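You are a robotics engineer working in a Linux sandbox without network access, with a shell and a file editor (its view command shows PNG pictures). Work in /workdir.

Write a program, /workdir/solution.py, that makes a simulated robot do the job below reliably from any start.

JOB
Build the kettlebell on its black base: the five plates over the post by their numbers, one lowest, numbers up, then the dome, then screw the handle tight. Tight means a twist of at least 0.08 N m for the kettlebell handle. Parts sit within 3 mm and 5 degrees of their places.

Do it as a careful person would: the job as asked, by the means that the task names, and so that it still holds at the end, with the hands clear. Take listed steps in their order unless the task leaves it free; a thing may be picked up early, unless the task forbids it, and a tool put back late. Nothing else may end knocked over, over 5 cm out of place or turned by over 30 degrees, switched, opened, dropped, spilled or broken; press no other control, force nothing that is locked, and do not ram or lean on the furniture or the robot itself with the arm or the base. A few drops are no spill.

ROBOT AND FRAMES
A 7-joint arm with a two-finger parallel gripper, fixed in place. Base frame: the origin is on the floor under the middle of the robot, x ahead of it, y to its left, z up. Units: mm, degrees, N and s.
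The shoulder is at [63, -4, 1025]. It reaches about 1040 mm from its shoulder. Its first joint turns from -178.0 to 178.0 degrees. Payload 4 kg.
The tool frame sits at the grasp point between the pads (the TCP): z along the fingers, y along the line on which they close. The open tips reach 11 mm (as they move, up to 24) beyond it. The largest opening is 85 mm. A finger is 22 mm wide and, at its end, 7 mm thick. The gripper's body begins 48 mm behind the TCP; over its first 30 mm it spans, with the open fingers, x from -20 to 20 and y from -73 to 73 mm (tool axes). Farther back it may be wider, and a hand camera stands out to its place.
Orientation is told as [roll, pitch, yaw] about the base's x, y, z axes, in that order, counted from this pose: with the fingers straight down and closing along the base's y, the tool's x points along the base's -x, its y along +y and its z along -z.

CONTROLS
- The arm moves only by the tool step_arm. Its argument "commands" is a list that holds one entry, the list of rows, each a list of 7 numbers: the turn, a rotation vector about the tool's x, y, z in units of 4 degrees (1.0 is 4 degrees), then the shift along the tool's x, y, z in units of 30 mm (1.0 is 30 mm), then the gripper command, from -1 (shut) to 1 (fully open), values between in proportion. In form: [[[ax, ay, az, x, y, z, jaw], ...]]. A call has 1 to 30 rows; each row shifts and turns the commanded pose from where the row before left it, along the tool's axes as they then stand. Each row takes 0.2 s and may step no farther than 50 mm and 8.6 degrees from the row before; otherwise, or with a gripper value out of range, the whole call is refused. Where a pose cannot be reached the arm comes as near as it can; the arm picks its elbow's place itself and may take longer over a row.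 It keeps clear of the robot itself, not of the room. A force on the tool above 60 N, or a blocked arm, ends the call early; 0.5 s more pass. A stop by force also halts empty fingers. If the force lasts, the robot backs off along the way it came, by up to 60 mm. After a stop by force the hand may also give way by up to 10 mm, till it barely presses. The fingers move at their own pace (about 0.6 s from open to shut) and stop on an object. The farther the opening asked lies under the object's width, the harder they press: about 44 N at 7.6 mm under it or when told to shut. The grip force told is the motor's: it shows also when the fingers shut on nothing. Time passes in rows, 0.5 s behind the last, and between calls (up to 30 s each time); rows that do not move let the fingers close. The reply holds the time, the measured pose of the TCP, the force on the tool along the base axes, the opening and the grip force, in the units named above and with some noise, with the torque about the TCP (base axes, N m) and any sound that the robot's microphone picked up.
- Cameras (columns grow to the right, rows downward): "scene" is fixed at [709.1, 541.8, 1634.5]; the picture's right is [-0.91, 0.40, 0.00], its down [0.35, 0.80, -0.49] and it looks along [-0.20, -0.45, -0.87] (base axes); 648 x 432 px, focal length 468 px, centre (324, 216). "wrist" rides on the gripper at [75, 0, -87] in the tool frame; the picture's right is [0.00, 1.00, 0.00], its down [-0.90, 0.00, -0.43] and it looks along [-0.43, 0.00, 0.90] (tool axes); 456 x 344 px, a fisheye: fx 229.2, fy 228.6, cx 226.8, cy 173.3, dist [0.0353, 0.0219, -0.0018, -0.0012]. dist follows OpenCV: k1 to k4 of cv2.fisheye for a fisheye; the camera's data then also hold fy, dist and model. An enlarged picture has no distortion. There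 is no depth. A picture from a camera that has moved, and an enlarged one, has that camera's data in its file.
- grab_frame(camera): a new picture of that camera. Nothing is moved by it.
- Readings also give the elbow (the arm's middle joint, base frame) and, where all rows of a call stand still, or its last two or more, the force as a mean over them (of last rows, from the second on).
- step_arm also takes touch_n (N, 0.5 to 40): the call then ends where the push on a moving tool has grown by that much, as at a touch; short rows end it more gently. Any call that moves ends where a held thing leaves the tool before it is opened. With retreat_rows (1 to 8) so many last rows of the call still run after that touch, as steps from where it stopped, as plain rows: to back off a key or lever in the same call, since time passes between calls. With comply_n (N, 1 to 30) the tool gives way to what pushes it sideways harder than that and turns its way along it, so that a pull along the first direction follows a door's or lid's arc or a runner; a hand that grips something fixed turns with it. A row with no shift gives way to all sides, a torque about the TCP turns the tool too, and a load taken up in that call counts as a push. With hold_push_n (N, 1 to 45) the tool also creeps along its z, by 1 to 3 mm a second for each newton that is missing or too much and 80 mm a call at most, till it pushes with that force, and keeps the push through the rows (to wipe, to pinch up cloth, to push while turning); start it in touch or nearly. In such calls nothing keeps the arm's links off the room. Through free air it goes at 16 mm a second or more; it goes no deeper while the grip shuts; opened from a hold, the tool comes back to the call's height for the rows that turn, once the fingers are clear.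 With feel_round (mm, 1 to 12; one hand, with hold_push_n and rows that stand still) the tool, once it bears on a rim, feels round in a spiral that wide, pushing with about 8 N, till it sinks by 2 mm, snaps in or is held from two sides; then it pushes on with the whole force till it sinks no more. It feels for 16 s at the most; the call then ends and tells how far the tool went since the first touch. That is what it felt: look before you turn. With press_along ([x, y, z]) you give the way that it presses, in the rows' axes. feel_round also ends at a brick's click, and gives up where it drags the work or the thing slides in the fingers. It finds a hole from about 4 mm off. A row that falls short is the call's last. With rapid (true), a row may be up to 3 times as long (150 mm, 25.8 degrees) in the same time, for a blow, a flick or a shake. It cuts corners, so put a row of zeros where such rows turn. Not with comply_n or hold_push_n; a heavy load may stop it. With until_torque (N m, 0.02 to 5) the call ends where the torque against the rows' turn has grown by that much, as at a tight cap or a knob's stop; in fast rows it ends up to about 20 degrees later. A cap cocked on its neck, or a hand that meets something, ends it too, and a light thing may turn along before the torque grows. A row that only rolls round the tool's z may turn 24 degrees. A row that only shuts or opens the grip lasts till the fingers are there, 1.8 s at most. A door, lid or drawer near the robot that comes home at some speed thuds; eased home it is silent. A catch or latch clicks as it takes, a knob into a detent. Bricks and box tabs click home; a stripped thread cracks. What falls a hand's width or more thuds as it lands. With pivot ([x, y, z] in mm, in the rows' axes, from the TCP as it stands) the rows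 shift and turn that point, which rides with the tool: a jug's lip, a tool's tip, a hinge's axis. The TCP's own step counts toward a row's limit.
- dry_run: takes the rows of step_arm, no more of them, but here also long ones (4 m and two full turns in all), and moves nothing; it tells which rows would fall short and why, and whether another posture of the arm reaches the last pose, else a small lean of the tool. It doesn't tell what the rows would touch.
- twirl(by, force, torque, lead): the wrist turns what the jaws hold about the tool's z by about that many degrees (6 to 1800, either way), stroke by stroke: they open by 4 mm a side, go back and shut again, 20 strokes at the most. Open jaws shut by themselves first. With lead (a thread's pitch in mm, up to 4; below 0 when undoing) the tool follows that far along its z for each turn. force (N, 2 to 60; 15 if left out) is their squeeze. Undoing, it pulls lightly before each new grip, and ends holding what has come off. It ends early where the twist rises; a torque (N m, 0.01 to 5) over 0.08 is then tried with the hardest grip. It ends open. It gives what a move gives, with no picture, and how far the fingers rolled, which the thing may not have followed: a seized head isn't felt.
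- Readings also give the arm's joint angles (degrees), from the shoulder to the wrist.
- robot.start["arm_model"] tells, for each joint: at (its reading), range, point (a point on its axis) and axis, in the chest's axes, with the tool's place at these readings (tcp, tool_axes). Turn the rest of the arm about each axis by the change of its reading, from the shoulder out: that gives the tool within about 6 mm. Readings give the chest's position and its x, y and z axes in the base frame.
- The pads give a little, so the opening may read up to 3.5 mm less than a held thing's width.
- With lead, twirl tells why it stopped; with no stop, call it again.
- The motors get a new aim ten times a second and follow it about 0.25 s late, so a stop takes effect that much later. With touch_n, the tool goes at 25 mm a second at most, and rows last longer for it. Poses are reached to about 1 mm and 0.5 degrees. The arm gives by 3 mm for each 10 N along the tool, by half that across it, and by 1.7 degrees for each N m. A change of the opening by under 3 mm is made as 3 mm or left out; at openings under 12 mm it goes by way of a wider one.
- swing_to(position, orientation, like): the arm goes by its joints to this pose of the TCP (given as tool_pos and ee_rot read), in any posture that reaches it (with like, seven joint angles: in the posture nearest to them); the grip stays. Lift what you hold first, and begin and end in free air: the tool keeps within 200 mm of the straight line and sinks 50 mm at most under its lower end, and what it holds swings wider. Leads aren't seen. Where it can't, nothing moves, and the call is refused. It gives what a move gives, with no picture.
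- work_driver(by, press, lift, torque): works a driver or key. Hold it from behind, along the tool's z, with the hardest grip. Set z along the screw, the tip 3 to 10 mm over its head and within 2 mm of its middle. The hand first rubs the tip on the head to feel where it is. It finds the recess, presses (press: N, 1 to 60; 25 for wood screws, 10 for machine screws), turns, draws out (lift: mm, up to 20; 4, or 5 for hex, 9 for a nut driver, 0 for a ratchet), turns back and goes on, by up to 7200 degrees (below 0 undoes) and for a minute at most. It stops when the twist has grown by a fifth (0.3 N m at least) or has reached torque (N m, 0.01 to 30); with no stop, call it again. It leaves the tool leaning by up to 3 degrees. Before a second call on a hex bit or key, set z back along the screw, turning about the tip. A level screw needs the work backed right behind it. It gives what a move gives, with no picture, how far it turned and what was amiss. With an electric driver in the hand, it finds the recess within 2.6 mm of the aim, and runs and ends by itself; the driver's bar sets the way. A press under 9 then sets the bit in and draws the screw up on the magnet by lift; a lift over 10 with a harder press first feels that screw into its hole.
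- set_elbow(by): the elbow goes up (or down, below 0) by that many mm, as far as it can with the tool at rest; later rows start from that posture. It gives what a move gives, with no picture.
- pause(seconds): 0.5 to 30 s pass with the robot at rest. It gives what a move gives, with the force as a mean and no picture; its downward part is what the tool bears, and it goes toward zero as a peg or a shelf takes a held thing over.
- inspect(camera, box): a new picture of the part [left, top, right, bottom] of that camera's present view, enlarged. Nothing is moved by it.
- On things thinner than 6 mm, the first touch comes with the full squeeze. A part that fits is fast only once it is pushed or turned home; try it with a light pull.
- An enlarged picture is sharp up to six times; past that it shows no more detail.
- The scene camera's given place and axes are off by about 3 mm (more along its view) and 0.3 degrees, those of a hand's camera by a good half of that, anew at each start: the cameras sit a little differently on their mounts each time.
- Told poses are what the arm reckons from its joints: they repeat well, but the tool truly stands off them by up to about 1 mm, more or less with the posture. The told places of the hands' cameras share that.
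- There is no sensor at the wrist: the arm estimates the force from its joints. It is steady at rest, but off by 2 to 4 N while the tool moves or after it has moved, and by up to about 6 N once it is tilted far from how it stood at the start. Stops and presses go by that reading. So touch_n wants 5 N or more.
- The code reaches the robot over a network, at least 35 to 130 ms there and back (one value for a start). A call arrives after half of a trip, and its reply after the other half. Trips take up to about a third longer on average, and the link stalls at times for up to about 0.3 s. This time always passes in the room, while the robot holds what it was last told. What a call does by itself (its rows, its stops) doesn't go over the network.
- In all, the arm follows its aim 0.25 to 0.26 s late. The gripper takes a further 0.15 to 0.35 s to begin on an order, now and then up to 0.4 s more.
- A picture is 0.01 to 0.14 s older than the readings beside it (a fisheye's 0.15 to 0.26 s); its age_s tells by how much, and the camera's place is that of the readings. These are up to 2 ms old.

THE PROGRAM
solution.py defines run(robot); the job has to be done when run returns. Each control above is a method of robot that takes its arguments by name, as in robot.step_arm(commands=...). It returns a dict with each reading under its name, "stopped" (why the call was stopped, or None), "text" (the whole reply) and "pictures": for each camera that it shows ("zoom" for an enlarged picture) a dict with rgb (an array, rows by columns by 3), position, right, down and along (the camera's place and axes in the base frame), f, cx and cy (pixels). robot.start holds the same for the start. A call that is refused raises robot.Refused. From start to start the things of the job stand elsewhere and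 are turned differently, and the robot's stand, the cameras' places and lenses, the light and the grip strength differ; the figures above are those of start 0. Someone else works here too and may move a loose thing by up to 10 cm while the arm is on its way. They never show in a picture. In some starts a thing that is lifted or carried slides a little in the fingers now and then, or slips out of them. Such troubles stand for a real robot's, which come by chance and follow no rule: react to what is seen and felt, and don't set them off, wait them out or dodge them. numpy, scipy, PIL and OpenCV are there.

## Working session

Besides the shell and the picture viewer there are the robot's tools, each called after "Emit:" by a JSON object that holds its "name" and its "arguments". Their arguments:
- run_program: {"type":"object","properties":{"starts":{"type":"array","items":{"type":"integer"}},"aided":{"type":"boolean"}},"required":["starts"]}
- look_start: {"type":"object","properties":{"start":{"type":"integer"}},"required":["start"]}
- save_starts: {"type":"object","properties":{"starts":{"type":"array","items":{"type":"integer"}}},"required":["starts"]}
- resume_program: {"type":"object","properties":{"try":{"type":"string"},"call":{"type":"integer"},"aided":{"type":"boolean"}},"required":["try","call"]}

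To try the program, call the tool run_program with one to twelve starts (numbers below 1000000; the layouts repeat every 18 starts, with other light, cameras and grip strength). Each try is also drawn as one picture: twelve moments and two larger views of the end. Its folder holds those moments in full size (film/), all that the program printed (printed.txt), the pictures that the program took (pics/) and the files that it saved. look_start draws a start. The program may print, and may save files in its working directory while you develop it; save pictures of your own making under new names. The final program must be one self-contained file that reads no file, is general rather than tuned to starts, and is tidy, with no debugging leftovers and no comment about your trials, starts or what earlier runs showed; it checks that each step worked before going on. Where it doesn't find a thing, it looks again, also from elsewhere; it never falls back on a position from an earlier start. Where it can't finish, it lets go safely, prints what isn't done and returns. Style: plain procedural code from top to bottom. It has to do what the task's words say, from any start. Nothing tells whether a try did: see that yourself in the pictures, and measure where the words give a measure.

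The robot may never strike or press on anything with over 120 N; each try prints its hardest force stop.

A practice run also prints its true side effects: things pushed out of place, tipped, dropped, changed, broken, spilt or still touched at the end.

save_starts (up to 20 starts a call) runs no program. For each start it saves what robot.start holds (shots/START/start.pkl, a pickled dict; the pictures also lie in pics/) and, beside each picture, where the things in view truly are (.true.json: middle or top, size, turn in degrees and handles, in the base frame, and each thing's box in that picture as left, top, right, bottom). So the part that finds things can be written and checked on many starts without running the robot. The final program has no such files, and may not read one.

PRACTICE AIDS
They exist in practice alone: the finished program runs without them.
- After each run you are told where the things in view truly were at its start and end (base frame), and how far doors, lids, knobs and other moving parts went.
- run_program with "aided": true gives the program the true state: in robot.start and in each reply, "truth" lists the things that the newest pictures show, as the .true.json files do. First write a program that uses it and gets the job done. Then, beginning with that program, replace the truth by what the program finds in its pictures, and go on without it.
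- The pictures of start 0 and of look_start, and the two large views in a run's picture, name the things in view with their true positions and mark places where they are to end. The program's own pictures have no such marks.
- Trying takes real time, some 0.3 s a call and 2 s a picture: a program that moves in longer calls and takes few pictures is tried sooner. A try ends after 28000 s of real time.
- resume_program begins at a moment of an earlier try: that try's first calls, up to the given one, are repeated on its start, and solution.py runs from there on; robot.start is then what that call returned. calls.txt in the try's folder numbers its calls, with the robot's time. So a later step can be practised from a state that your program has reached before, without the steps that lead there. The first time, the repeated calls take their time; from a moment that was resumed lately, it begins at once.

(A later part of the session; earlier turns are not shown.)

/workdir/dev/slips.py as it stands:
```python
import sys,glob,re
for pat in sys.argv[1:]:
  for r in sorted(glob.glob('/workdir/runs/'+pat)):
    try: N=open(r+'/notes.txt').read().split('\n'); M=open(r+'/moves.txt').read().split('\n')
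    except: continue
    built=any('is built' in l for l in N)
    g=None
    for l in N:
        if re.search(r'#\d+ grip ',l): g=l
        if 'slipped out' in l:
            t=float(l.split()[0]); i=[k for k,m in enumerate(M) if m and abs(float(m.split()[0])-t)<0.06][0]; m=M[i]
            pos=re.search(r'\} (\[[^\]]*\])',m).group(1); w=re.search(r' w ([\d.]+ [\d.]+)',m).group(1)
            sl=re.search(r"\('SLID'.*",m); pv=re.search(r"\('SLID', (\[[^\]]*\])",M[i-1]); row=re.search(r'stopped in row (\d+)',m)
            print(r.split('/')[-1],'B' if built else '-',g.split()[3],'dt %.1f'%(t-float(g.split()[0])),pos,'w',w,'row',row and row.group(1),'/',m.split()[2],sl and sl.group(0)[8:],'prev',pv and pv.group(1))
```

Emit:
{"name": "run_program", "arguments": {"starts": [109,110,111,112,113,114,115,116,117], "aided": true}}

```text
start 109: the program ran to its end; ended at 599 s after 346 calls; force stops 0; side effects: none; picture: runs/038_start109/film.png
truly, at the start (base frame, mm): kettlebell base middle [638.0, 78.0, 816.0], turned 77.0 degrees; red weight plate middle [452.0, -105.0, 765.0], turned -121.0 degrees; orange weight plate middle [396.0, 262.0, 765.0], turned -102.0 degrees; yellow weight plate middle [458.0, -270.0, 765.0], turned -104.0 degrees; green weight plate middle [602.0, 242.0, 765.0], turned 66.0 degrees; blue weight plate middle [439.0, 91.0, 765.0], turned -59.0 degrees; kettlebell dome middle [605.0, -140.0, 773.0], turned -73.0 degrees; kettlebell handle middle [615.0, -227.0, 776.0], turned -170.0 degrees; tea tin middle [852.0, -78.0, 1216.0], turned -80.0 degrees; sponge middle [740.0, -360.0, 776.0]; kitchen timer middle [842.0, 83.0, 1177.0], turned -90.0 degrees; top left drawer unit drawer middle [589.0, 50.0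, 648.0], slid to 0.0 (shut 0.0, open 455.0); dial middle [842.0, 83.0, 1208.0], turned to 0.0 degrees (shut 0.0, open 355.0); tea towel middle [821.0, 63.0, 763.0], its own corners [[707.0, -104.0, 761.0], [711.0, -103.0, 763.0], [710.0, -96.0, 764.0], [710.0, -91.0, 766.0]], 26% lying open
truly, at the end (base frame, mm): kettlebell base middle [638.0, 77.0, 816.0], turned 76.0 degrees; red weight plate middle [637.0, 77.0, 787.0], turned -83.0 degrees; orange weight plate middle [638.0, 77.0, 797.0], turned -83.0 degrees; yellow weight plate middle [638.0, 77.0, 807.0], turned -83.0 degrees; green weight plate middle [638.0, 77.0, 817.0], turned 96.0 degrees; blue weight plate middle [637.0, 78.0, 827.0], turned -84.0 degrees; kettlebell dome middle [637.0, 78.0, 845.0], turned -54.0 degrees; kettlebell handle middle [638.0, 77.0, 911.0], turned 126.0 degrees
truly, parts that move: top left drawer unit drawer slides from 0 (shut) to 455 (open) mm: 0 at the start, 0 to 0 on the way, 0 at the end; dial turns from 0 (shut) to 355 (open) degrees: 0 at the start, 0 to 0 on the way, 0 at the end; second left drawer unit drawer slides from 0 (shut) to 455 (open) mm: 0 at the start, 0 to 0 on the way, 0 at the end; third left drawer unit drawer slides from 0 (shut) to 455 (open) mm: 0 at the start, 0 to 0 on the way, 0 at the end; water cooler cool paddle turns from 0 (shut) to 22 (open) degrees: -0 at the start, -0 to -0 on the way, -0 at the end
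The kettlebell is built.

start 110: the program ran to its end; ended at 664 s after 388 calls; force stops 0; side effects: none; picture: runs/038_start110/film.png
truly, at the start (base frame, mm): kettlebell base middle [697.0, 101.0, 816.0], turned 12.0 degrees; red weight plate middle [553.0, 33.0, 765.0], turned -101.0 degrees; orange weight plate middle [551.0, 325.0, 765.0], turned 87.0 degrees; yellow weight plate middle [527.0, -158.0, 765.0], turned 33.0 degrees; green weight plate middle [704.0, 288.0, 765.0], turned -136.0 degrees; blue weight plate middle [547.0, 186.0, 765.0], turned 112.0 degrees; kettlebell dome middle [731.0, -25.0, 773.0], turned -84.0 degrees; kettlebell handle middle [713.0, -178.0, 776.0], turned 88.0 degrees
truly, at the end (base frame, mm): red weight plate middle [697.0, 101.0, 787.0], turned -82.0 degrees; orange weight plate middle [698.0, 101.0, 797.0], turned 98.0 degrees; yellow weight plate middle [698.0, 101.0, 807.0], turned 99.0 degrees; green weight plate middle [698.0, 101.0, 817.0], turned -82.0 degrees; blue weight plate middle [697.0, 101.0, 827.0], turned 98.0 degrees; kettlebell dome middle [697.0, 101.0, 845.0], turned -73.0 degrees; kettlebell handle middle [697.0, 101.0, 911.0], turned 145.0 degrees
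truly, parts that move: top left drawer unit drawer slides from 0 (shut) to 455 (open) mm: 0 at the start, 0 to 0 on the way, 0 at the end; second left drawer unit drawer slides from 0 (shut) to 455 (open) mm: 0 at the start, 0 to 0 on the way, 0 at the end; dial turns from 0 (shut) to 355 (open) degrees: 0 at the start, 0 to 0 on the way, 0 at the end; third left drawer unit drawer slides from 0 (shut) to 455 (open) mm: 0 at the start, 0 to 0 on the way, 0 at the end
stack plate 4: the part slipped out of the fingers
stack plate 5: the part slipped out of the fingers
start the handle on its thread: the part slipped out of the fingers
The kettlebell is built.

start 111: the program ran to its end; ended at 590 s after 340 calls; force stops 0; side effects: none; picture: runs/038_start111/film.png
truly, at the start (base frame, mm): kettlebell base middle [668.0, 101.0, 816.0], turned -64.0 degrees; red weight plate middle [518.0, -20.0, 765.0], turned 98.0 degrees; orange weight plate middle [498.0, 305.0, 765.0], turned -142.0 degrees; yellow weight plate middle [498.0, -235.0, 765.0], turned -75.0 degrees; green weight plate middle [664.0, 260.0, 765.0], turned -118.0 degrees; blue weight plate middle [460.0, 117.0, 765.0], turned 81.0 degrees; kettlebell dome middle [695.0, -50.0, 773.0], turned -74.0 degrees; kettlebell handle middle [659.0, -238.0, 776.0], turned 160.0 degrees
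truly, at the end (base frame, mm): kettlebell base middle [667.0, 101.0, 816.0], turned -65.0 degrees; red weight plate middle [668.0, 101.0, 787.0], turned 98.0 degrees; orange weight plate middle [667.0, 101.0, 797.0], turned 98.0 degrees; yellow weight plate middle [666.0, 101.0, 807.0], turned -81.0 degrees; green weight plate middle [667.0, 101.0, 817.0], turned -82.0 degrees; blue weight plate middle [667.0, 101.0, 827.0], turned 98.0 degrees; kettlebell dome middle [667.0, 101.0, 845.0], turned -63.0 degrees; kettlebell handle middle [667.0, 101.0, 911.0], turned 166.0 degrees
truly, parts that move: top left drawer unit drawer slides from 0 (shut) to 455 (open) mm: 0 at the start, 0 to 0 on the way, 0 at the end; second left drawer unit drawer slides from 0 (shut) to 455 (open) mm: 0 at the start, 0 to 0 on the way, 0 at the end; third left drawer unit drawer slides from 0 (shut) to 455 (open) mm: 0 at the start, 0 to 0 on the way, 0 at the end; spray bottle trigger turns from 0 (shut) to 20 (open) degrees: -0 at the start, -0 to -0 on the way, -0 at the end
start the handle on its thread: the part slipped out of the fingers
The kettlebell is built.

start 112: the program ran to its end; ended at 563 s after 324 calls; force stops 0; side effects: none; picture: runs/038_start112/film.png
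truly, at the start (base frame, mm): kettlebell base middle [736.0, 74.0, 816.0], turned 162.0 degrees; red weight plate middle [535.0, 18.0, 765.0], turned 0.0 degrees; orange weight plate middle [565.0, 286.0, 765.0], turned -90.0 degrees; yellow weight plate middle [577.0, -246.0, 765.0], turned -138.0 degrees; green weight plate middle [716.0, 271.0, 765.0], turned 115.0 degrees; blue weight plate middle [552.0, 157.0, 765.0], turned -177.0 degrees; kettlebell dome middle [666.0, -89.0, 773.0], turned -86.0 degrees; kettlebell handle middle [788.0, -190.0, 776.0], turned -19.0 degrees
truly, at the end (base frame, mm): red weight plate middle [737.0, 73.0, 787.0], turned -85.0 degrees; orange weight plate middle [737.0, 73.0, 797.0], turned -85.0 degrees; yellow weight plate middle [736.0, 74.0, 807.0], turned -85.0 degrees; green weight plate middle [736.0, 73.0, 817.0], turned 95.0 degrees; blue weight plate middle [737.0, 74.0, 827.0], turned 96.0 degrees; kettlebell dome middle [736.0, 74.0, 845.0], turned -67.0 degrees; kettlebell handle middle [737.0, 74.0, 911.0], turned 3.0 degrees
truly, parts that move: top left drawer unit drawer slides from 0 (shut) to 455 (open) mm: 0 at the start, 0 to 0 on the way, 0 at the end; second left drawer unit drawer slides from 0 (shut) to 455 (open) mm: 0 at the start, 0 to 0 on the way, 0 at the end; dial turns from 0 (shut) to 355 (open) degrees: 0 at the start, 0 to 0 on the way, 0 at the end; third left drawer unit drawer slides from 0 (shut) to 455 (open) mm: 0 at the start, 0 to 0 on the way, 0 at the end; left counter cupboard door turns from 0 (shut) to 108 (open) degrees: 0 at the start, 0 to 0 on the way, 0 at the end
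The kettlebell is built.

start 113: the program ran to its end; ended at 574 s after 312 calls; force stops 0; side effects: none; picture: runs/038_start113/film.png
truly, at the start (base frame, mm): kettlebell base middle [637.0, 139.0, 816.0], turned -91.0 degrees; red weight plate middle [481.0, 63.0, 765.0], turned 0.0 degrees; orange weight plate middle [536.0, 381.0, 765.0], turned -103.0 degrees; yellow weight plate middle [518.0, -148.0, 765.0], turned -105.0 degrees; green weight plate middle [688.0, 266.0, 765.0], turned 10.0 degrees; blue weight plate middle [502.0, 227.0, 765.0], turned 54.0 degrees; kettlebell dome middle [610.0, -2.0, 773.0], turned -90.0 degrees; kettlebell handle middle [674.0, -146.0, 776.0], turned 93.0 degrees
truly, at the end (base frame, mm): kettlebell base middle [637.0, 139.0, 816.0], turned -92.0 degrees; red weight plate middle [637.0, 139.0, 787.0], turned -77.0 degrees; orange weight plate middle [637.0, 139.0, 797.0], turned -77.0 degrees; yellow weight plate middle [636.0, 139.0, 807.0], turned -77.0 degrees; green weight plate middle [637.0, 139.0, 817.0], turned 103.0 degrees; blue weight plate middle [637.0, 139.0, 827.0], turned 102.0 degrees; kettlebell dome middle [636.0, 139.0, 845.0], turned -78.0 degrees; kettlebell handle middle [637.0, 139.0, 911.0], turned -172.0 degrees
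truly, parts that move: top left drawer unit drawer slides from 0 (shut) to 455 (open) mm: 0 at the start, 0 to 0 on the way, 0 at the end; second left drawer unit drawer slides from 0 (shut) to 455 (open) mm: 0 at the start, 0 to 0 on the way, 0 at the end; dial turns from 0 (shut) to 355 (open) degrees: 0 at the start, 0 to 0 on the way, 0 at the end; third left drawer unit drawer slides from 0 (shut) to 455 (open) mm: 0 at the start, 0 to 0 on the way, 0 at the end; left counter cupboard door turns from 0 (shut) to 108 (open) degrees: 0 at the start, 0 to 0 on the way, 0 at the end; spray bottle trigger turns from 0 (shut) to 20 (open) degrees: -0 at the start, -0 to -0 on the way, -0 at the end
The kettlebell is built.

start 114: the program ran to its end; ended at 597 s after 281 calls; force stops 0; side effects: none; picture: runs/038_start114/film.png
truly, at the start (base frame, mm): kettlebell base middle [579.0, 184.0, 816.0], turned 77.0 degrees; red weight plate middle [472.0, 31.0, 765.0], turned -68.0 degrees; orange weight plate middle [459.0, 367.0, 765.0], turned -115.0 degrees; yellow weight plate middle [446.0, -188.0, 765.0], turned -97.0 degrees; green weight plate middle [620.0, 337.0, 765.0], turned 165.0 degrees; blue weight plate middle [434.0, 215.0, 765.0], turned 163.0 degrees; kettlebell dome middle [641.0, 0.0, 773.0], turned -95.0 degrees; kettlebell handle middle [600.0, -177.0, 776.0], turned -171.0 degrees
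truly, at the end (base frame, mm): kettlebell base middle [579.0, 184.0, 816.0], turned 77.0 degrees; red weight plate middle [579.0, 184.0, 787.0], turned -70.0 degrees; orange weight plate middle [578.0, 184.0, 797.0], turned -70.0 degrees; yellow weight plate middle [579.0, 183.0, 807.0], turned -71.0 degrees; green weight plate middle [609.0, 281.0, 765.0], turned 57.0 degrees; blue weight plate middle [434.0, 215.0, 765.0], turned 163.0 degrees; kettlebell dome middle [641.0, 0.0, 773.0], turned -95.0 degrees; kettlebell handle middle [600.0, -177.0, 776.0], turned -171.0 degrees; tea towel middle [821.0, 163.0, 763.0], its own corners [[707.0, -4.0, 761.0], [711.0, -3.0, 763.0], [710.0, 4.0, 764.0], [710.0, 9.0, 766.0]], 26% lying open; kitchen timer middle [842.0, 182.0, 1177.0], turned -90.0 degrees; dial middle [842.0, 182.0, 1208.0], turned to 0.0 degrees (shut 0.0, open 355.0); glass storage jar middle [883.0, 312.0, 1242.0], turned 3.0 degrees
truly, parts that move: top left drawer unit drawer slides from 0 (shut) to 455 (open) mm: 0 at the start, 0 to 0 on the way, 0 at the end; second left drawer unit drawer slides from 0 (shut) to 455 (open) mm: 0 at the start, 0 to 0 on the way, 0 at the end; dial turns from 0 (shut) to 355 (open) degrees: 0 at the start, 0 to 0 on the way, 0 at the end; third left drawer unit drawer slides from 0 (shut) to 455 (open) mm: 0 at the start, 0 to 0 on the way, 0 at the end; left counter cupboard door turns from 0 (shut) to 108 (open) degrees: 0 at the start, 0 to 0 on the way, 0 at the end
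stack plate 3: the part slipped out of the fingers
stack plate 4: the part slipped out of the fingers
stack plate 4: the part slipped out of the fingers
stack plate 4: the part slipped out of the fingers
stack plate 4: the part slipped out of the fingers
stack plate 4: the part slipped out of the fingers
stack plate 4: the part slipped out of the fingers
stack plate 4: the part slipped out of the fingers
stack plate 4: the part slipped out of the fingers
stack plate 4: the part slipped out of the fingers
Not done: stack plate 4, stack plate 5, put on the dome, start the handle on its thread, screw the handle tight, move the hand clear

start 115: the program ran to its end; ended at 564 s after 317 calls; force stops 0; side effects: none; picture: runs/038_start115/film.png
truly, at the start (base frame, mm): kettlebell base middle [712.0, 103.0, 816.0], turned 96.0 degrees; red weight plate middle [527.0, -17.0, 765.0], turned 138.0 degrees; orange weight plate middle [545.0, 311.0, 765.0], turned -101.0 degrees; yellow weight plate middle [525.0, -203.0, 765.0], turned -147.0 degrees; green weight plate middle [725.0, 255.0, 765.0], turned 110.0 degrees; blue weight plate middle [543.0, 158.0, 765.0], turned 55.0 degrees; kettlebell dome middle [680.0, -64.0, 773.0], turned -97.0 degrees; kettlebell handle middle [689.0, -176.0, 776.0], turned -12.0 degrees
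truly, at the end (base frame, mm): kettlebell base middle [711.0, 102.0, 816.0], turned 95.0 degrees; red weight plate middle [712.0, 102.0, 787.0], turned 98.0 degrees; orange weight plate middle [712.0, 102.0, 797.0], turned -82.0 degrees; yellow weight plate middle [710.0, 103.0, 807.0], turned -81.0 degrees; green weight plate middle [711.0, 103.0, 817.0], turned 98.0 degrees; blue weight plate middle [711.0, 103.0, 827.0], turned 99.0 degrees; kettlebell dome middle [710.0, 103.0, 845.0], turned -83.0 degrees; kettlebell handle middle [711.0, 102.0, 911.0], turned -17.0 degrees
truly, parts that move: top left drawer unit drawer slides from 0 (shut) to 455 (open) mm: 0 at the start, 0 to 0 on the way, 0 at the end; second left drawer unit drawer slides from 0 (shut) to 455 (open) mm: 0 at the start, 0 to 0 on the way, 0 at the end; third left drawer unit drawer slides from 0 (shut) to 455 (open) mm: 0 at the start, 0 to 0 on the way, 0 at the end
The kettlebell is built.

start 116: the program ran to its end; ended at 553 s after 312 calls; force stops 0; side effects: none; picture: runs/038_start116/film.png
truly, at the start (base frame, mm): kettlebell base middle [632.0, 142.0, 816.0], turned -88.0 degrees; red weight plate middle [502.0, -11.0, 765.0], turned -139.0 degrees; orange weight plate middle [484.0, 354.0, 765.0], turned -79.0 degrees; yellow weight plate middle [493.0, -189.0, 765.0], turned -173.0 degrees; green weight plate middle [655.0, 322.0, 765.0], turned 30.0 degrees; blue weight plate middle [485.0, 138.0, 765.0], turned -165.0 degrees; kettlebell dome middle [670.0, -6.0, 773.0], turned 28.0 degrees; kettlebell handle middle [667.0, -176.0, 776.0], turned 9.0 degrees
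truly, at the end (base frame, mm): red weight plate middle [631.0, 141.0, 787.0], turned -77.0 degrees; orange weight plate middle [632.0, 142.0, 797.0], turned -76.0 degrees; yellow weight plate middle [632.0, 142.0, 807.0], turned -77.0 degrees; green weight plate middle [631.0, 142.0, 817.0], turned 103.0 degrees; blue weight plate middle [632.0, 142.0, 827.0], turned 104.0 degrees; kettlebell dome middle [631.0, 142.0, 845.0], turned 43.0 degrees; kettlebell handle middle [632.0, 142.0, 911.0], turned -4.0 degrees
truly, parts that move: top left drawer unit drawer slides from 0 (shut) to 455 (open) mm: 0 at the start, 0 to 0 on the way, 0 at the end; second left drawer unit drawer slides from 0 (shut) to 455 (open) mm: 0 at the start, 0 to 0 on the way, 0 at the end; third left drawer unit drawer slides from 0 (shut) to 455 (open) mm: 0 at the start, 0 to 0 on the way, 0 at the end; spray bottle trigger turns from 0 (shut) to 20 (open) degrees: -0 at the start, -0 to -0 on the way, -0 at the end; left counter cupboard door turns from 0 (shut) to 108 (open) degrees: 0 at the start, 0 to 0 on the way, 0 at the end
The kettlebell is built.

start 117: the program ran to its end; ended at 618 s after 352 calls; force stops 0; side effects: none; picture: runs/038_start117/film.png
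truly, at the start (base frame, mm): kettlebell base middle [624.0, 80.0, 816.0], turned -79.0 degrees; red weight plate middle [553.0, -65.0, 765.0], turned -26.0 degrees; orange weight plate middle [528.0, 308.0, 765.0], turned 18.0 degrees; yellow weight plate middle [481.0, -251.0, 765.0], turned -173.0 degrees; green weight plate middle [692.0, 226.0, 765.0], turned -174.0 degrees; blue weight plate middle [490.0, 85.0, 765.0], turned -84.0 degrees; kettlebell dome middle [746.0, -119.0, 773.0], turned -4.0 degrees; kettlebell handle middle [641.0, -252.0, 776.0], turned -49.0 degrees; top left drawer unit drawer middle [639.0, 100.0, 648.0], slid to 0.0 (shut 0.0, open 455.0); kitchen timer middle [892.0, 132.0, 1177.0], turned -90.0 degrees; dial middle [892.0, 132.0, 1208.0], turned to 0.0 degrees (shut 0.0, open 355.0); tea towel middle [871.0, 113.0, 763.0], its own corners [[757.0, -54.0, 761.0], [761.0, -53.0, 763.0], [760.0, -46.0, 764.0], [760.0, -41.0, 766.0]], 26% lying open; tea tin middle [902.0, -28.0, 1216.0], turned -80.0 degrees
truly, at the end (base frame, mm): kettlebell base middle [625.0, 80.0, 816.0], turned -80.0 degrees; red weight plate middle [624.0, 80.0, 787.0], turned -84.0 degrees; orange weight plate middle [624.0, 80.0, 797.0], turned -84.0 degrees; yellow weight plate middle [625.0, 79.0, 807.0], turned -83.0 degrees; green weight plate middle [624.0, 79.0, 817.0], turned 97.0 degrees; blue weight plate middle [625.0, 80.0, 827.0], turned -84.0 degrees; kettlebell dome middle [625.0, 80.0, 845.0], turned 10.0 degrees; kettlebell handle middle [625.0, 80.0, 911.0], turned -1.0 degrees
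truly, parts that move: top left drawer unit drawer slides from 0 (shut) to 455 (open) mm: 0 at the start, 0 to 0 on the way, 0 at the end; dial turns from 0 (shut) to 355 (open) degrees: 0 at the start, 0 to 0 on the way, 0 at the end; second left drawer unit drawer slides from 0 (shut) to 455 (open) mm: 0 at the start, 0 to 0 on the way, 0 at the end; third left drawer unit drawer slides from 0 (shut) to 455 (open) mm: 0 at the start, 0 to 0 on the way, 0 at the end; left counter cupboard door turns from 0 (shut) to 108 (open) degrees: 0 at the start, 0 to 0 on the way, 0 at the end; spray bottle trigger turns from 0 (shut) to 20 (open) degrees: -0 at the start, -0 to -0 on the way, -0 at the end
The kettlebell is built.
```

```bash
cd /workdir; cat runs/038_start114/notes.txt | head -150; python dev/slips.py '038*'
```

```text
  9.2 #2 search 1 0.88 [471.  30. 765.]
  9.2 #2 search 2 0.74 [459. 365. 764.]
  9.2 #2 search 3 0.8 [ 445. -188.  764.]
  9.2 #2 search 4 0.8 [620. 334. 765.]
  9.2 #2 search 5 0.72 [434. 213. 765.]
  9.2 #2 search base 0.9 [577. 182. 765.]
  9.2 #2 search dome 0.91 [640.  -1. 765.]
  9.2 #3 lead handle [ 600. -180.  776.] False 0.89 (array([ 599.5, -180.3,  775.5]), 98)
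 20.2 #4 look 1 25 0.94 (array([470.2,  29.6, 764.6]), 0)
 27.0 #5 look 1 25 0.92 (array([471.4,  31.9, 764.6]), 0)
 31.5 #6 look 1 25 0.96 (array([471.6,  29.9, 764.4]), 0)
 31.5 #6 calibrate [ 4.704e+02  3.090e+01 -1.000e-01 -8.000e-01 -1.900e+00] [-0.1 -0.1 -0.1  0.1 -0.1 -0.3  0.   0.2  0.4]
 33.9 #7 look base 25 1.0 (array([577.6, 183.2, 764.9]), 0)
 33.9 #7 tip 0.96
 33.9 #7 stack base [577.5 183.3 759.8] 760.0 [577.5 183.3 873. ]
 36.3 #8 look 1 25 0.93 (array([470.4,  31.1, 765.1]), 0)
 36.3 #8 choice 1 10 stack 17 8.1
 38.3 #9 free 1 0.98 [470.6  31.1 765. ] 1.1
 38.3 #9 close 1 0.98 [470.4  31.1 765.1]
 44.5 #9 touch 1 -0.9
 46.0 #9 grip 1 34.0 34.0 [ 0.2  0.7 -0.2]
 48.6 #10 held 1 0.99 [-0.1 -0.1  0.5] [-0.5 -0.7  0.8]
 48.6 #10 slide 0.4 0.7
 48.6 #11 look base 25 0.95 (array([576.7, 182.6, 764.9]), 0)
 54.0 #12 held 1 0.98 [ 0.1 -0.2 -0.1] [ 0.7  0.1 -0.1]
 54.0 #12 tip 0.95
 54.0 #12 aim [577.5 183.8 873. ] [-0.4 -0.8 14. ] 0.5
 64.2 #12 down -0.1 [-0.3, -0.6, -2.3]
 68.2 #13 look 1 25 0.91 (array([577.9, 183.5, 787. ]), 0)
 68.2 #13 tip 0.93
 68.2 #13 stack 1 [577.9 183.5 781.9] 782.0 [577.4 183.5 873. ]
 71.4 #14 look 2 25 0.83 (array([458. , 366.9, 765.3]), 0)
 71.4 #14 choice 2 10 stack 67 8.3
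 73.3 #15 free 2 0.98 [458.  366.8 765. ] 0.8
 73.3 #15 close 2 0.98 [458.  366.9 765.1]
 78.4 #15 touch 2 -1.3
 79.8 #15 grip 2 34.0 34.0 [-0.4 -0.3  0. ]
 83.5 #16 held 2 0.98 [-0.5  0.1 -0. ] [-0.2 -0.9  0.7]
 83.5 #16 slide 0.2 0.9
 83.5 #17 look 1 25 0.82 (array([578.4, 183.6, 786.9]), 0)
 89.1 #18 held 2 0.98 [-0.  -0.2  0.1] [ 0.1 -0.8 -0.2]
 89.1 #18 tip 0.91
 89.1 #18 aim [577.4 183.8 873. ] [ 0.1  0.2 13.8] 0.9
 98.5 #18 down -0.1 [-0.7, -1.2, -2.7]
102.6 #19 look 2 25 0.93 (array([577.2, 184. , 796.9]), 0)
102.6 #19 tip 0.91
102.6 #19 stack 2 [577.1 184.1 791.6] 792.0 [577.4 183.3 873. ]
106.0 #20 look 3 25 0.85 (array([ 444.2, -188.7,  765.1]), 0)
106.0 #20 choice 3 10 stack 19 8.1
107.9 #21 free 3 0.98 [ 444.2 -188.7  764.9] 0.4
107.9 #21 close 3 0.98 [ 444.1 -188.8  765. ]
114.0 #21 touch 3 -0.9
115.4 #21 grip 3 34.0 34.0 [0.  0.7 0.2]
120.1 #22 held 3 0.98 [-1.8  0.2  2.5] [ 0.3 -1.3  0.5]
120.1 #22 slide 3.1 1.4
125.3 #22 PRINT stack plate 3: the part slipped out of the fingers
138.2 #24 search 3 0.79 [ 474. -135.  765.]
142.8 #25 look 3 25 0.92 (array([ 474.2, -135.7,  765.4]), 2)
142.8 #25 choice 3 10 stack 49 7.6
144.8 #26 free 3 0.97 [ 474.2 -136.   764.4] 0.5
144.8 #26 close 3 0.97 [ 474.3 -135.9  764.5]
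153.3 #26 touch 3 -0.4
154.7 #26 grip 3 34.0 34.0 [1.  0.5 0.7]
160.5 #27 held 3 0.97 [-1.1 -0.3 -1.2] [-0.7 -1.8  1.2]
160.5 #27 slide -0.5 1.8
160.5 #28 look 2 25 0.79 (array([577.4, 184.6, 796.4]), 0)
166.4 #29 held 3 0.98 [-0.1  0.1 -0.3] [-0.3  1.1  1.1]
166.4 #29 tip 0.9
166.4 #29 aim [577.4 183.6 873. ] [-0.4 -0.4 14.6] 1.2
174.2 #29 down 0.2 [-2.0, -1.3, -2.6]
178.9 #30 look 3 25 0.98 (array([577.2, 183. , 807.1]), 0)
178.9 #30 tip 0.91
178.9 #30 stack 3 [577.2 183.  802.1] 802.0 [577.4 183.5 873. ]
195.1 #31 look 4 25 0.86 (array([619.6, 336.3, 765.2]), 0)
195.1 #31 choice 4 10 stack 44 8.2
197.0 #32 free 4 0.96 [619.4 336.3 765.1] 1.2
197.0 #32 close 4 0.96 [619.3 336.2 765.1]
202.3 #32 touch 4 -0.9
204.1 #32 grip 4 34.0 34.0 [ 0.3  0.3 -0.1]
211.3 #33 held 4 0.99 [0.  1.4 0.6] [ 0.2 -1.5 -0.5]
211.3 #33 slide 0.5 1.5
211.3 #34 look 3 25 0.82 (array([577.8, 182.7, 806.6]), 0)
214.5 #34 PRINT stack plate 4: the part slipped out of the fingers
221.6 #36 search 4 0.67 [610. 289. 765.]
221.6 #38 lead 4 [610. 290. 765.] True 0.78 (array([608.9, 288.9, 765.6]), 1)
243.5 #39 look 4 25 0.93 (array([609.8, 290.1, 764.7]), 1)
243.5 #39 choice 4 18 shift 32 8.1
245.4 #40 free 4 0.95 [610.2 289.6 765.2] 0.6
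245.4 #40 close 4 0.95 [610.2 289.6 764.9]
251.5 #40 touch 4 0.8
252.9 #40 grip 4 16.0 16.2 [0.3 0.2 1.4]
254.3 #40 PRINT stack plate 4: the part slipped out of the fingers
261.6 #42 search 4 0.67 [604. 289. 765.]
261.6 #44 lead 4 [602. 290. 765.] True 0.78 (array([604.4, 290.3, 763.1]), 2)
261.6 #45 lead 4 [578. 258. 817.] True 0.78 (array([604.5, 290.4, 763.3]), 1)
290.5 #46 look 4 25 0.83 (array([604.6, 289. , 764.6]), 4)
290.5 #46 choice 4 18 shift 42 8.6
292.5 #47 free 4 0.95 [604.5 289.5 765. ] 0.7
292.5 #47 close 4 0.95 [604.5 289.6 764.9]
298.6 #47 touch 4 0.5
300.2 #47 grip 4 16.0 16.2 [-0.   0.4  1.1]
301.7 #47 PRINT stack plate 4: the part slipped out of the fingers
308.8 #49 search 4 0.68 [600. 288. 765.]
308.8 #51 lead 4 [600. 289. 765.] True 0.77 (array([600.3, 289.7, 763. ]), 2)
308.8 #52 lead 4 [576. 261. 802.] True 0.76 (array([600. , 288.9, 764.1]), 1)
338.1 #53 look 4 25 0.85 (array([600.3, 288.8, 764.6]), 2)
338.1 #53 choice 4 10 stack 95 5.8
340.1 #54 free 4 0.96 [600.2 289.2 764.5] 0.6
340.1 #54 close 4 0.96 [600.1 289.2 764.8]
347.2 #54 touch 4 -0.6
348.9 #54 grip 4 34.0 34.0 [0.1 1.2 0.4]
350.2 #54 PRINT stack plate 4: the part slipped out of the fingers
357.5 #56 search 4 0.65 [606. 285. 765.]
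357.5 #58 lead 4 [605. 285. 765.] True 0.76 (array([606.1, 285.5, 764.1]), 1)
357.5 #59 lead 4 [585. 253. 817.] True 0.75 (array([605.6, 284.9, 765.3]), 1)
387.3 #60 look 4 25 0.9 (array([606.4, 285.6, 764.8]), 2)
387.3 #60 choice 4 10 stack 183 1.3
389.2 #61 free 4 0.94 [606.3 285.2 764.3] 0.6
389.2 #61 close 4 0.95 [606.3 285.3 764.6]
397.5 #61 touch 4 -0.7
398.9 #61 grip 4 34.0 34.0 [-0.2 -0.3  0.6]
400.4 #61 PRINT stack plate 4: the part slipped out of the fingers
407.7 #63 search 4 0.64 [610. 281. 765.]
407.7 #65 lead 4 [610. 281. 765.] True 0.73 (array([610. , 281.3, 765.6]), 0)
407.7 #66 lead 4 [586. 253. 802.] True 0.73 (array([609.4, 280.4, 766.7]), 0)
436.4 #67 look 4 25 0.94 (array([610.5, 282.3, 764.2]), 1)
436.4 #67 choice 4 10 stack 186 1.3
438.4 #68 free 4 0.96 [610.5 282.  764.5] 1.0
438.4 #68 close 4 0.96 [610.4 282.1 764.8]
443.7 #68 touch 4 -0.7
445.6 #68 grip 4 34.0 34.0 [ 0.6 -0.1  0.4]
447.0 #68 PRINT stack plate 4: the part slipped out of the fingers
454.3 #70 search 4 0.63 [612. 282. 765.]
454.3 #72 lead 4 [614. 281. 765.] True 0.73 (array([612.2, 283.2, 763.9]), 1)
454.3 #73 lead 4 [586. 253. 817.] True 0.73 (array([612.2, 283.2, 764. ]), 1)
484.3 #74 look 4 25 0.87 (array([612.7, 283.2, 764.2]), 2)
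484.3 #74 choice 4 9 shift 55 7.9
486.3 #75 free 4 0.95 [612.8 282.6 764.8] 0.7
486.3 #75 close 4 0.95 [612.7 282.7 764.6]
492.4 #75 touch 4 0.7
493.8 #75 grip 4 16.0 16.2 [ 0.2 -0.1  2.1]
495.3 #75 PRINT stack plate 4: the part slipped out of the fingers
502.6 #77 search 4 0.65 [607. 283. 765.]
502.6 #79 lead 4 [604. 281. 765.] True 0.75 (array([604.9, 280. , 765.6]), 1)
502.6 #80 lead 4 [584. 249. 817.] True 0.74 (array([605. , 280.2, 765.8]), 1)
533.5 #81 look 4 25 0.86 (array([606.4, 281.5, 765. ]), 3)
533.5 #81 choice 4 10 stack 158 3.1
535.5 #82 free 4 0.92 [606.4 281.2 764. ] 1.4
535.5 #82 close 4 0.9 [606.2 281.3 764.5]
540.5 #82 touch 4 -0.5
038_start110 B 4 dt 1.7 [700.7, 290.5, 846.1] w 0.0 27.7 row 5 / 5  [-0.3, 1.0, -59.4], 0) [] prev None
038_start110 B 5 dt 1.3 [543.4, 182.3, 844.6] w 0.0 25.0 row 5 / 5  [-0.1, -0.9, -58.7], 0) [] prev None
038_start110 B handle dt 1.4 [751.1, -179.6, 849.5] w 0.0 26.9 row 5 / 5  [14.5, 2.8, -59.4], 97) [] prev None
038_start111 B handle dt 1.3 [671.8, -201.7, 848.1] w 0.0 27.2 row 5 / 5  [1.8, 4.5, -61.1], 97) [] prev None
038_start114 - 3 dt 9.9 [468.3, -139.6, 850.0] w 0.0 21.5 row 18 / 20  [6.6, 8.8, -61.4], 0) [] prev [0.8, 0.8, -0.5]
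038_start114 - 4 dt 10.4 [601.7, 286.6, 896.0] w 0.0 21.3 row 11 / 16  [5.5, 4.4, -110.0], 0) [] prev [0.4, -0.8, -0.0]
038_start114 - 4 dt 1.4 [605.8, 335.6, 867.5] w 0.0 21.6 row 5 / 8  [-4.5, -0.1, -80.6], 0) [] prev None
038_start114 - 4 dt 1.5 [607.1, 334.5, 866.7] w 0.0 21.2 row 5 / 8  [-2.2, 0.2, -80.1], 0) [] prev None
038_start114 - 4 dt 1.3 [596.1, 290.7, 861.0] w 0.0 21.4 row 5 / 8  [7.1, -2.8, -75.3], 0) [] prev None
038_start114 - 4 dt 1.5 [601.5, 286.8, 855.1] w 0.0 21.7 row 4 / 8  [5.8, -3.1, -69.1], 0) [] prev None
038_start114 - 4 dt 1.4 [606.1, 283.2, 855.1] w 0.0 21.9 row 4 / 8  [4.0, 1.6, -69.4], 0) [] prev None
038_start114 - 4 dt 1.5 [624.5, 325.3, 867.1] w 0.0 22.3 row 5 / 8  [-4.0, -0.2, -79.7], 0) [] prev None
038_start114 - 4 dt 1.5 [602.1, 283.6, 852.7] w 0.0 21.5 row 4 / 8  [3.7, 2.1, -66.8], 0) [] prev None
038_start114 - 4 dt 1.5 [604.4, 285.2, 851.6] w 0.0 15.7 row 4 / 8  [0.6, -1.7, -65.7], 0) [] prev None
```

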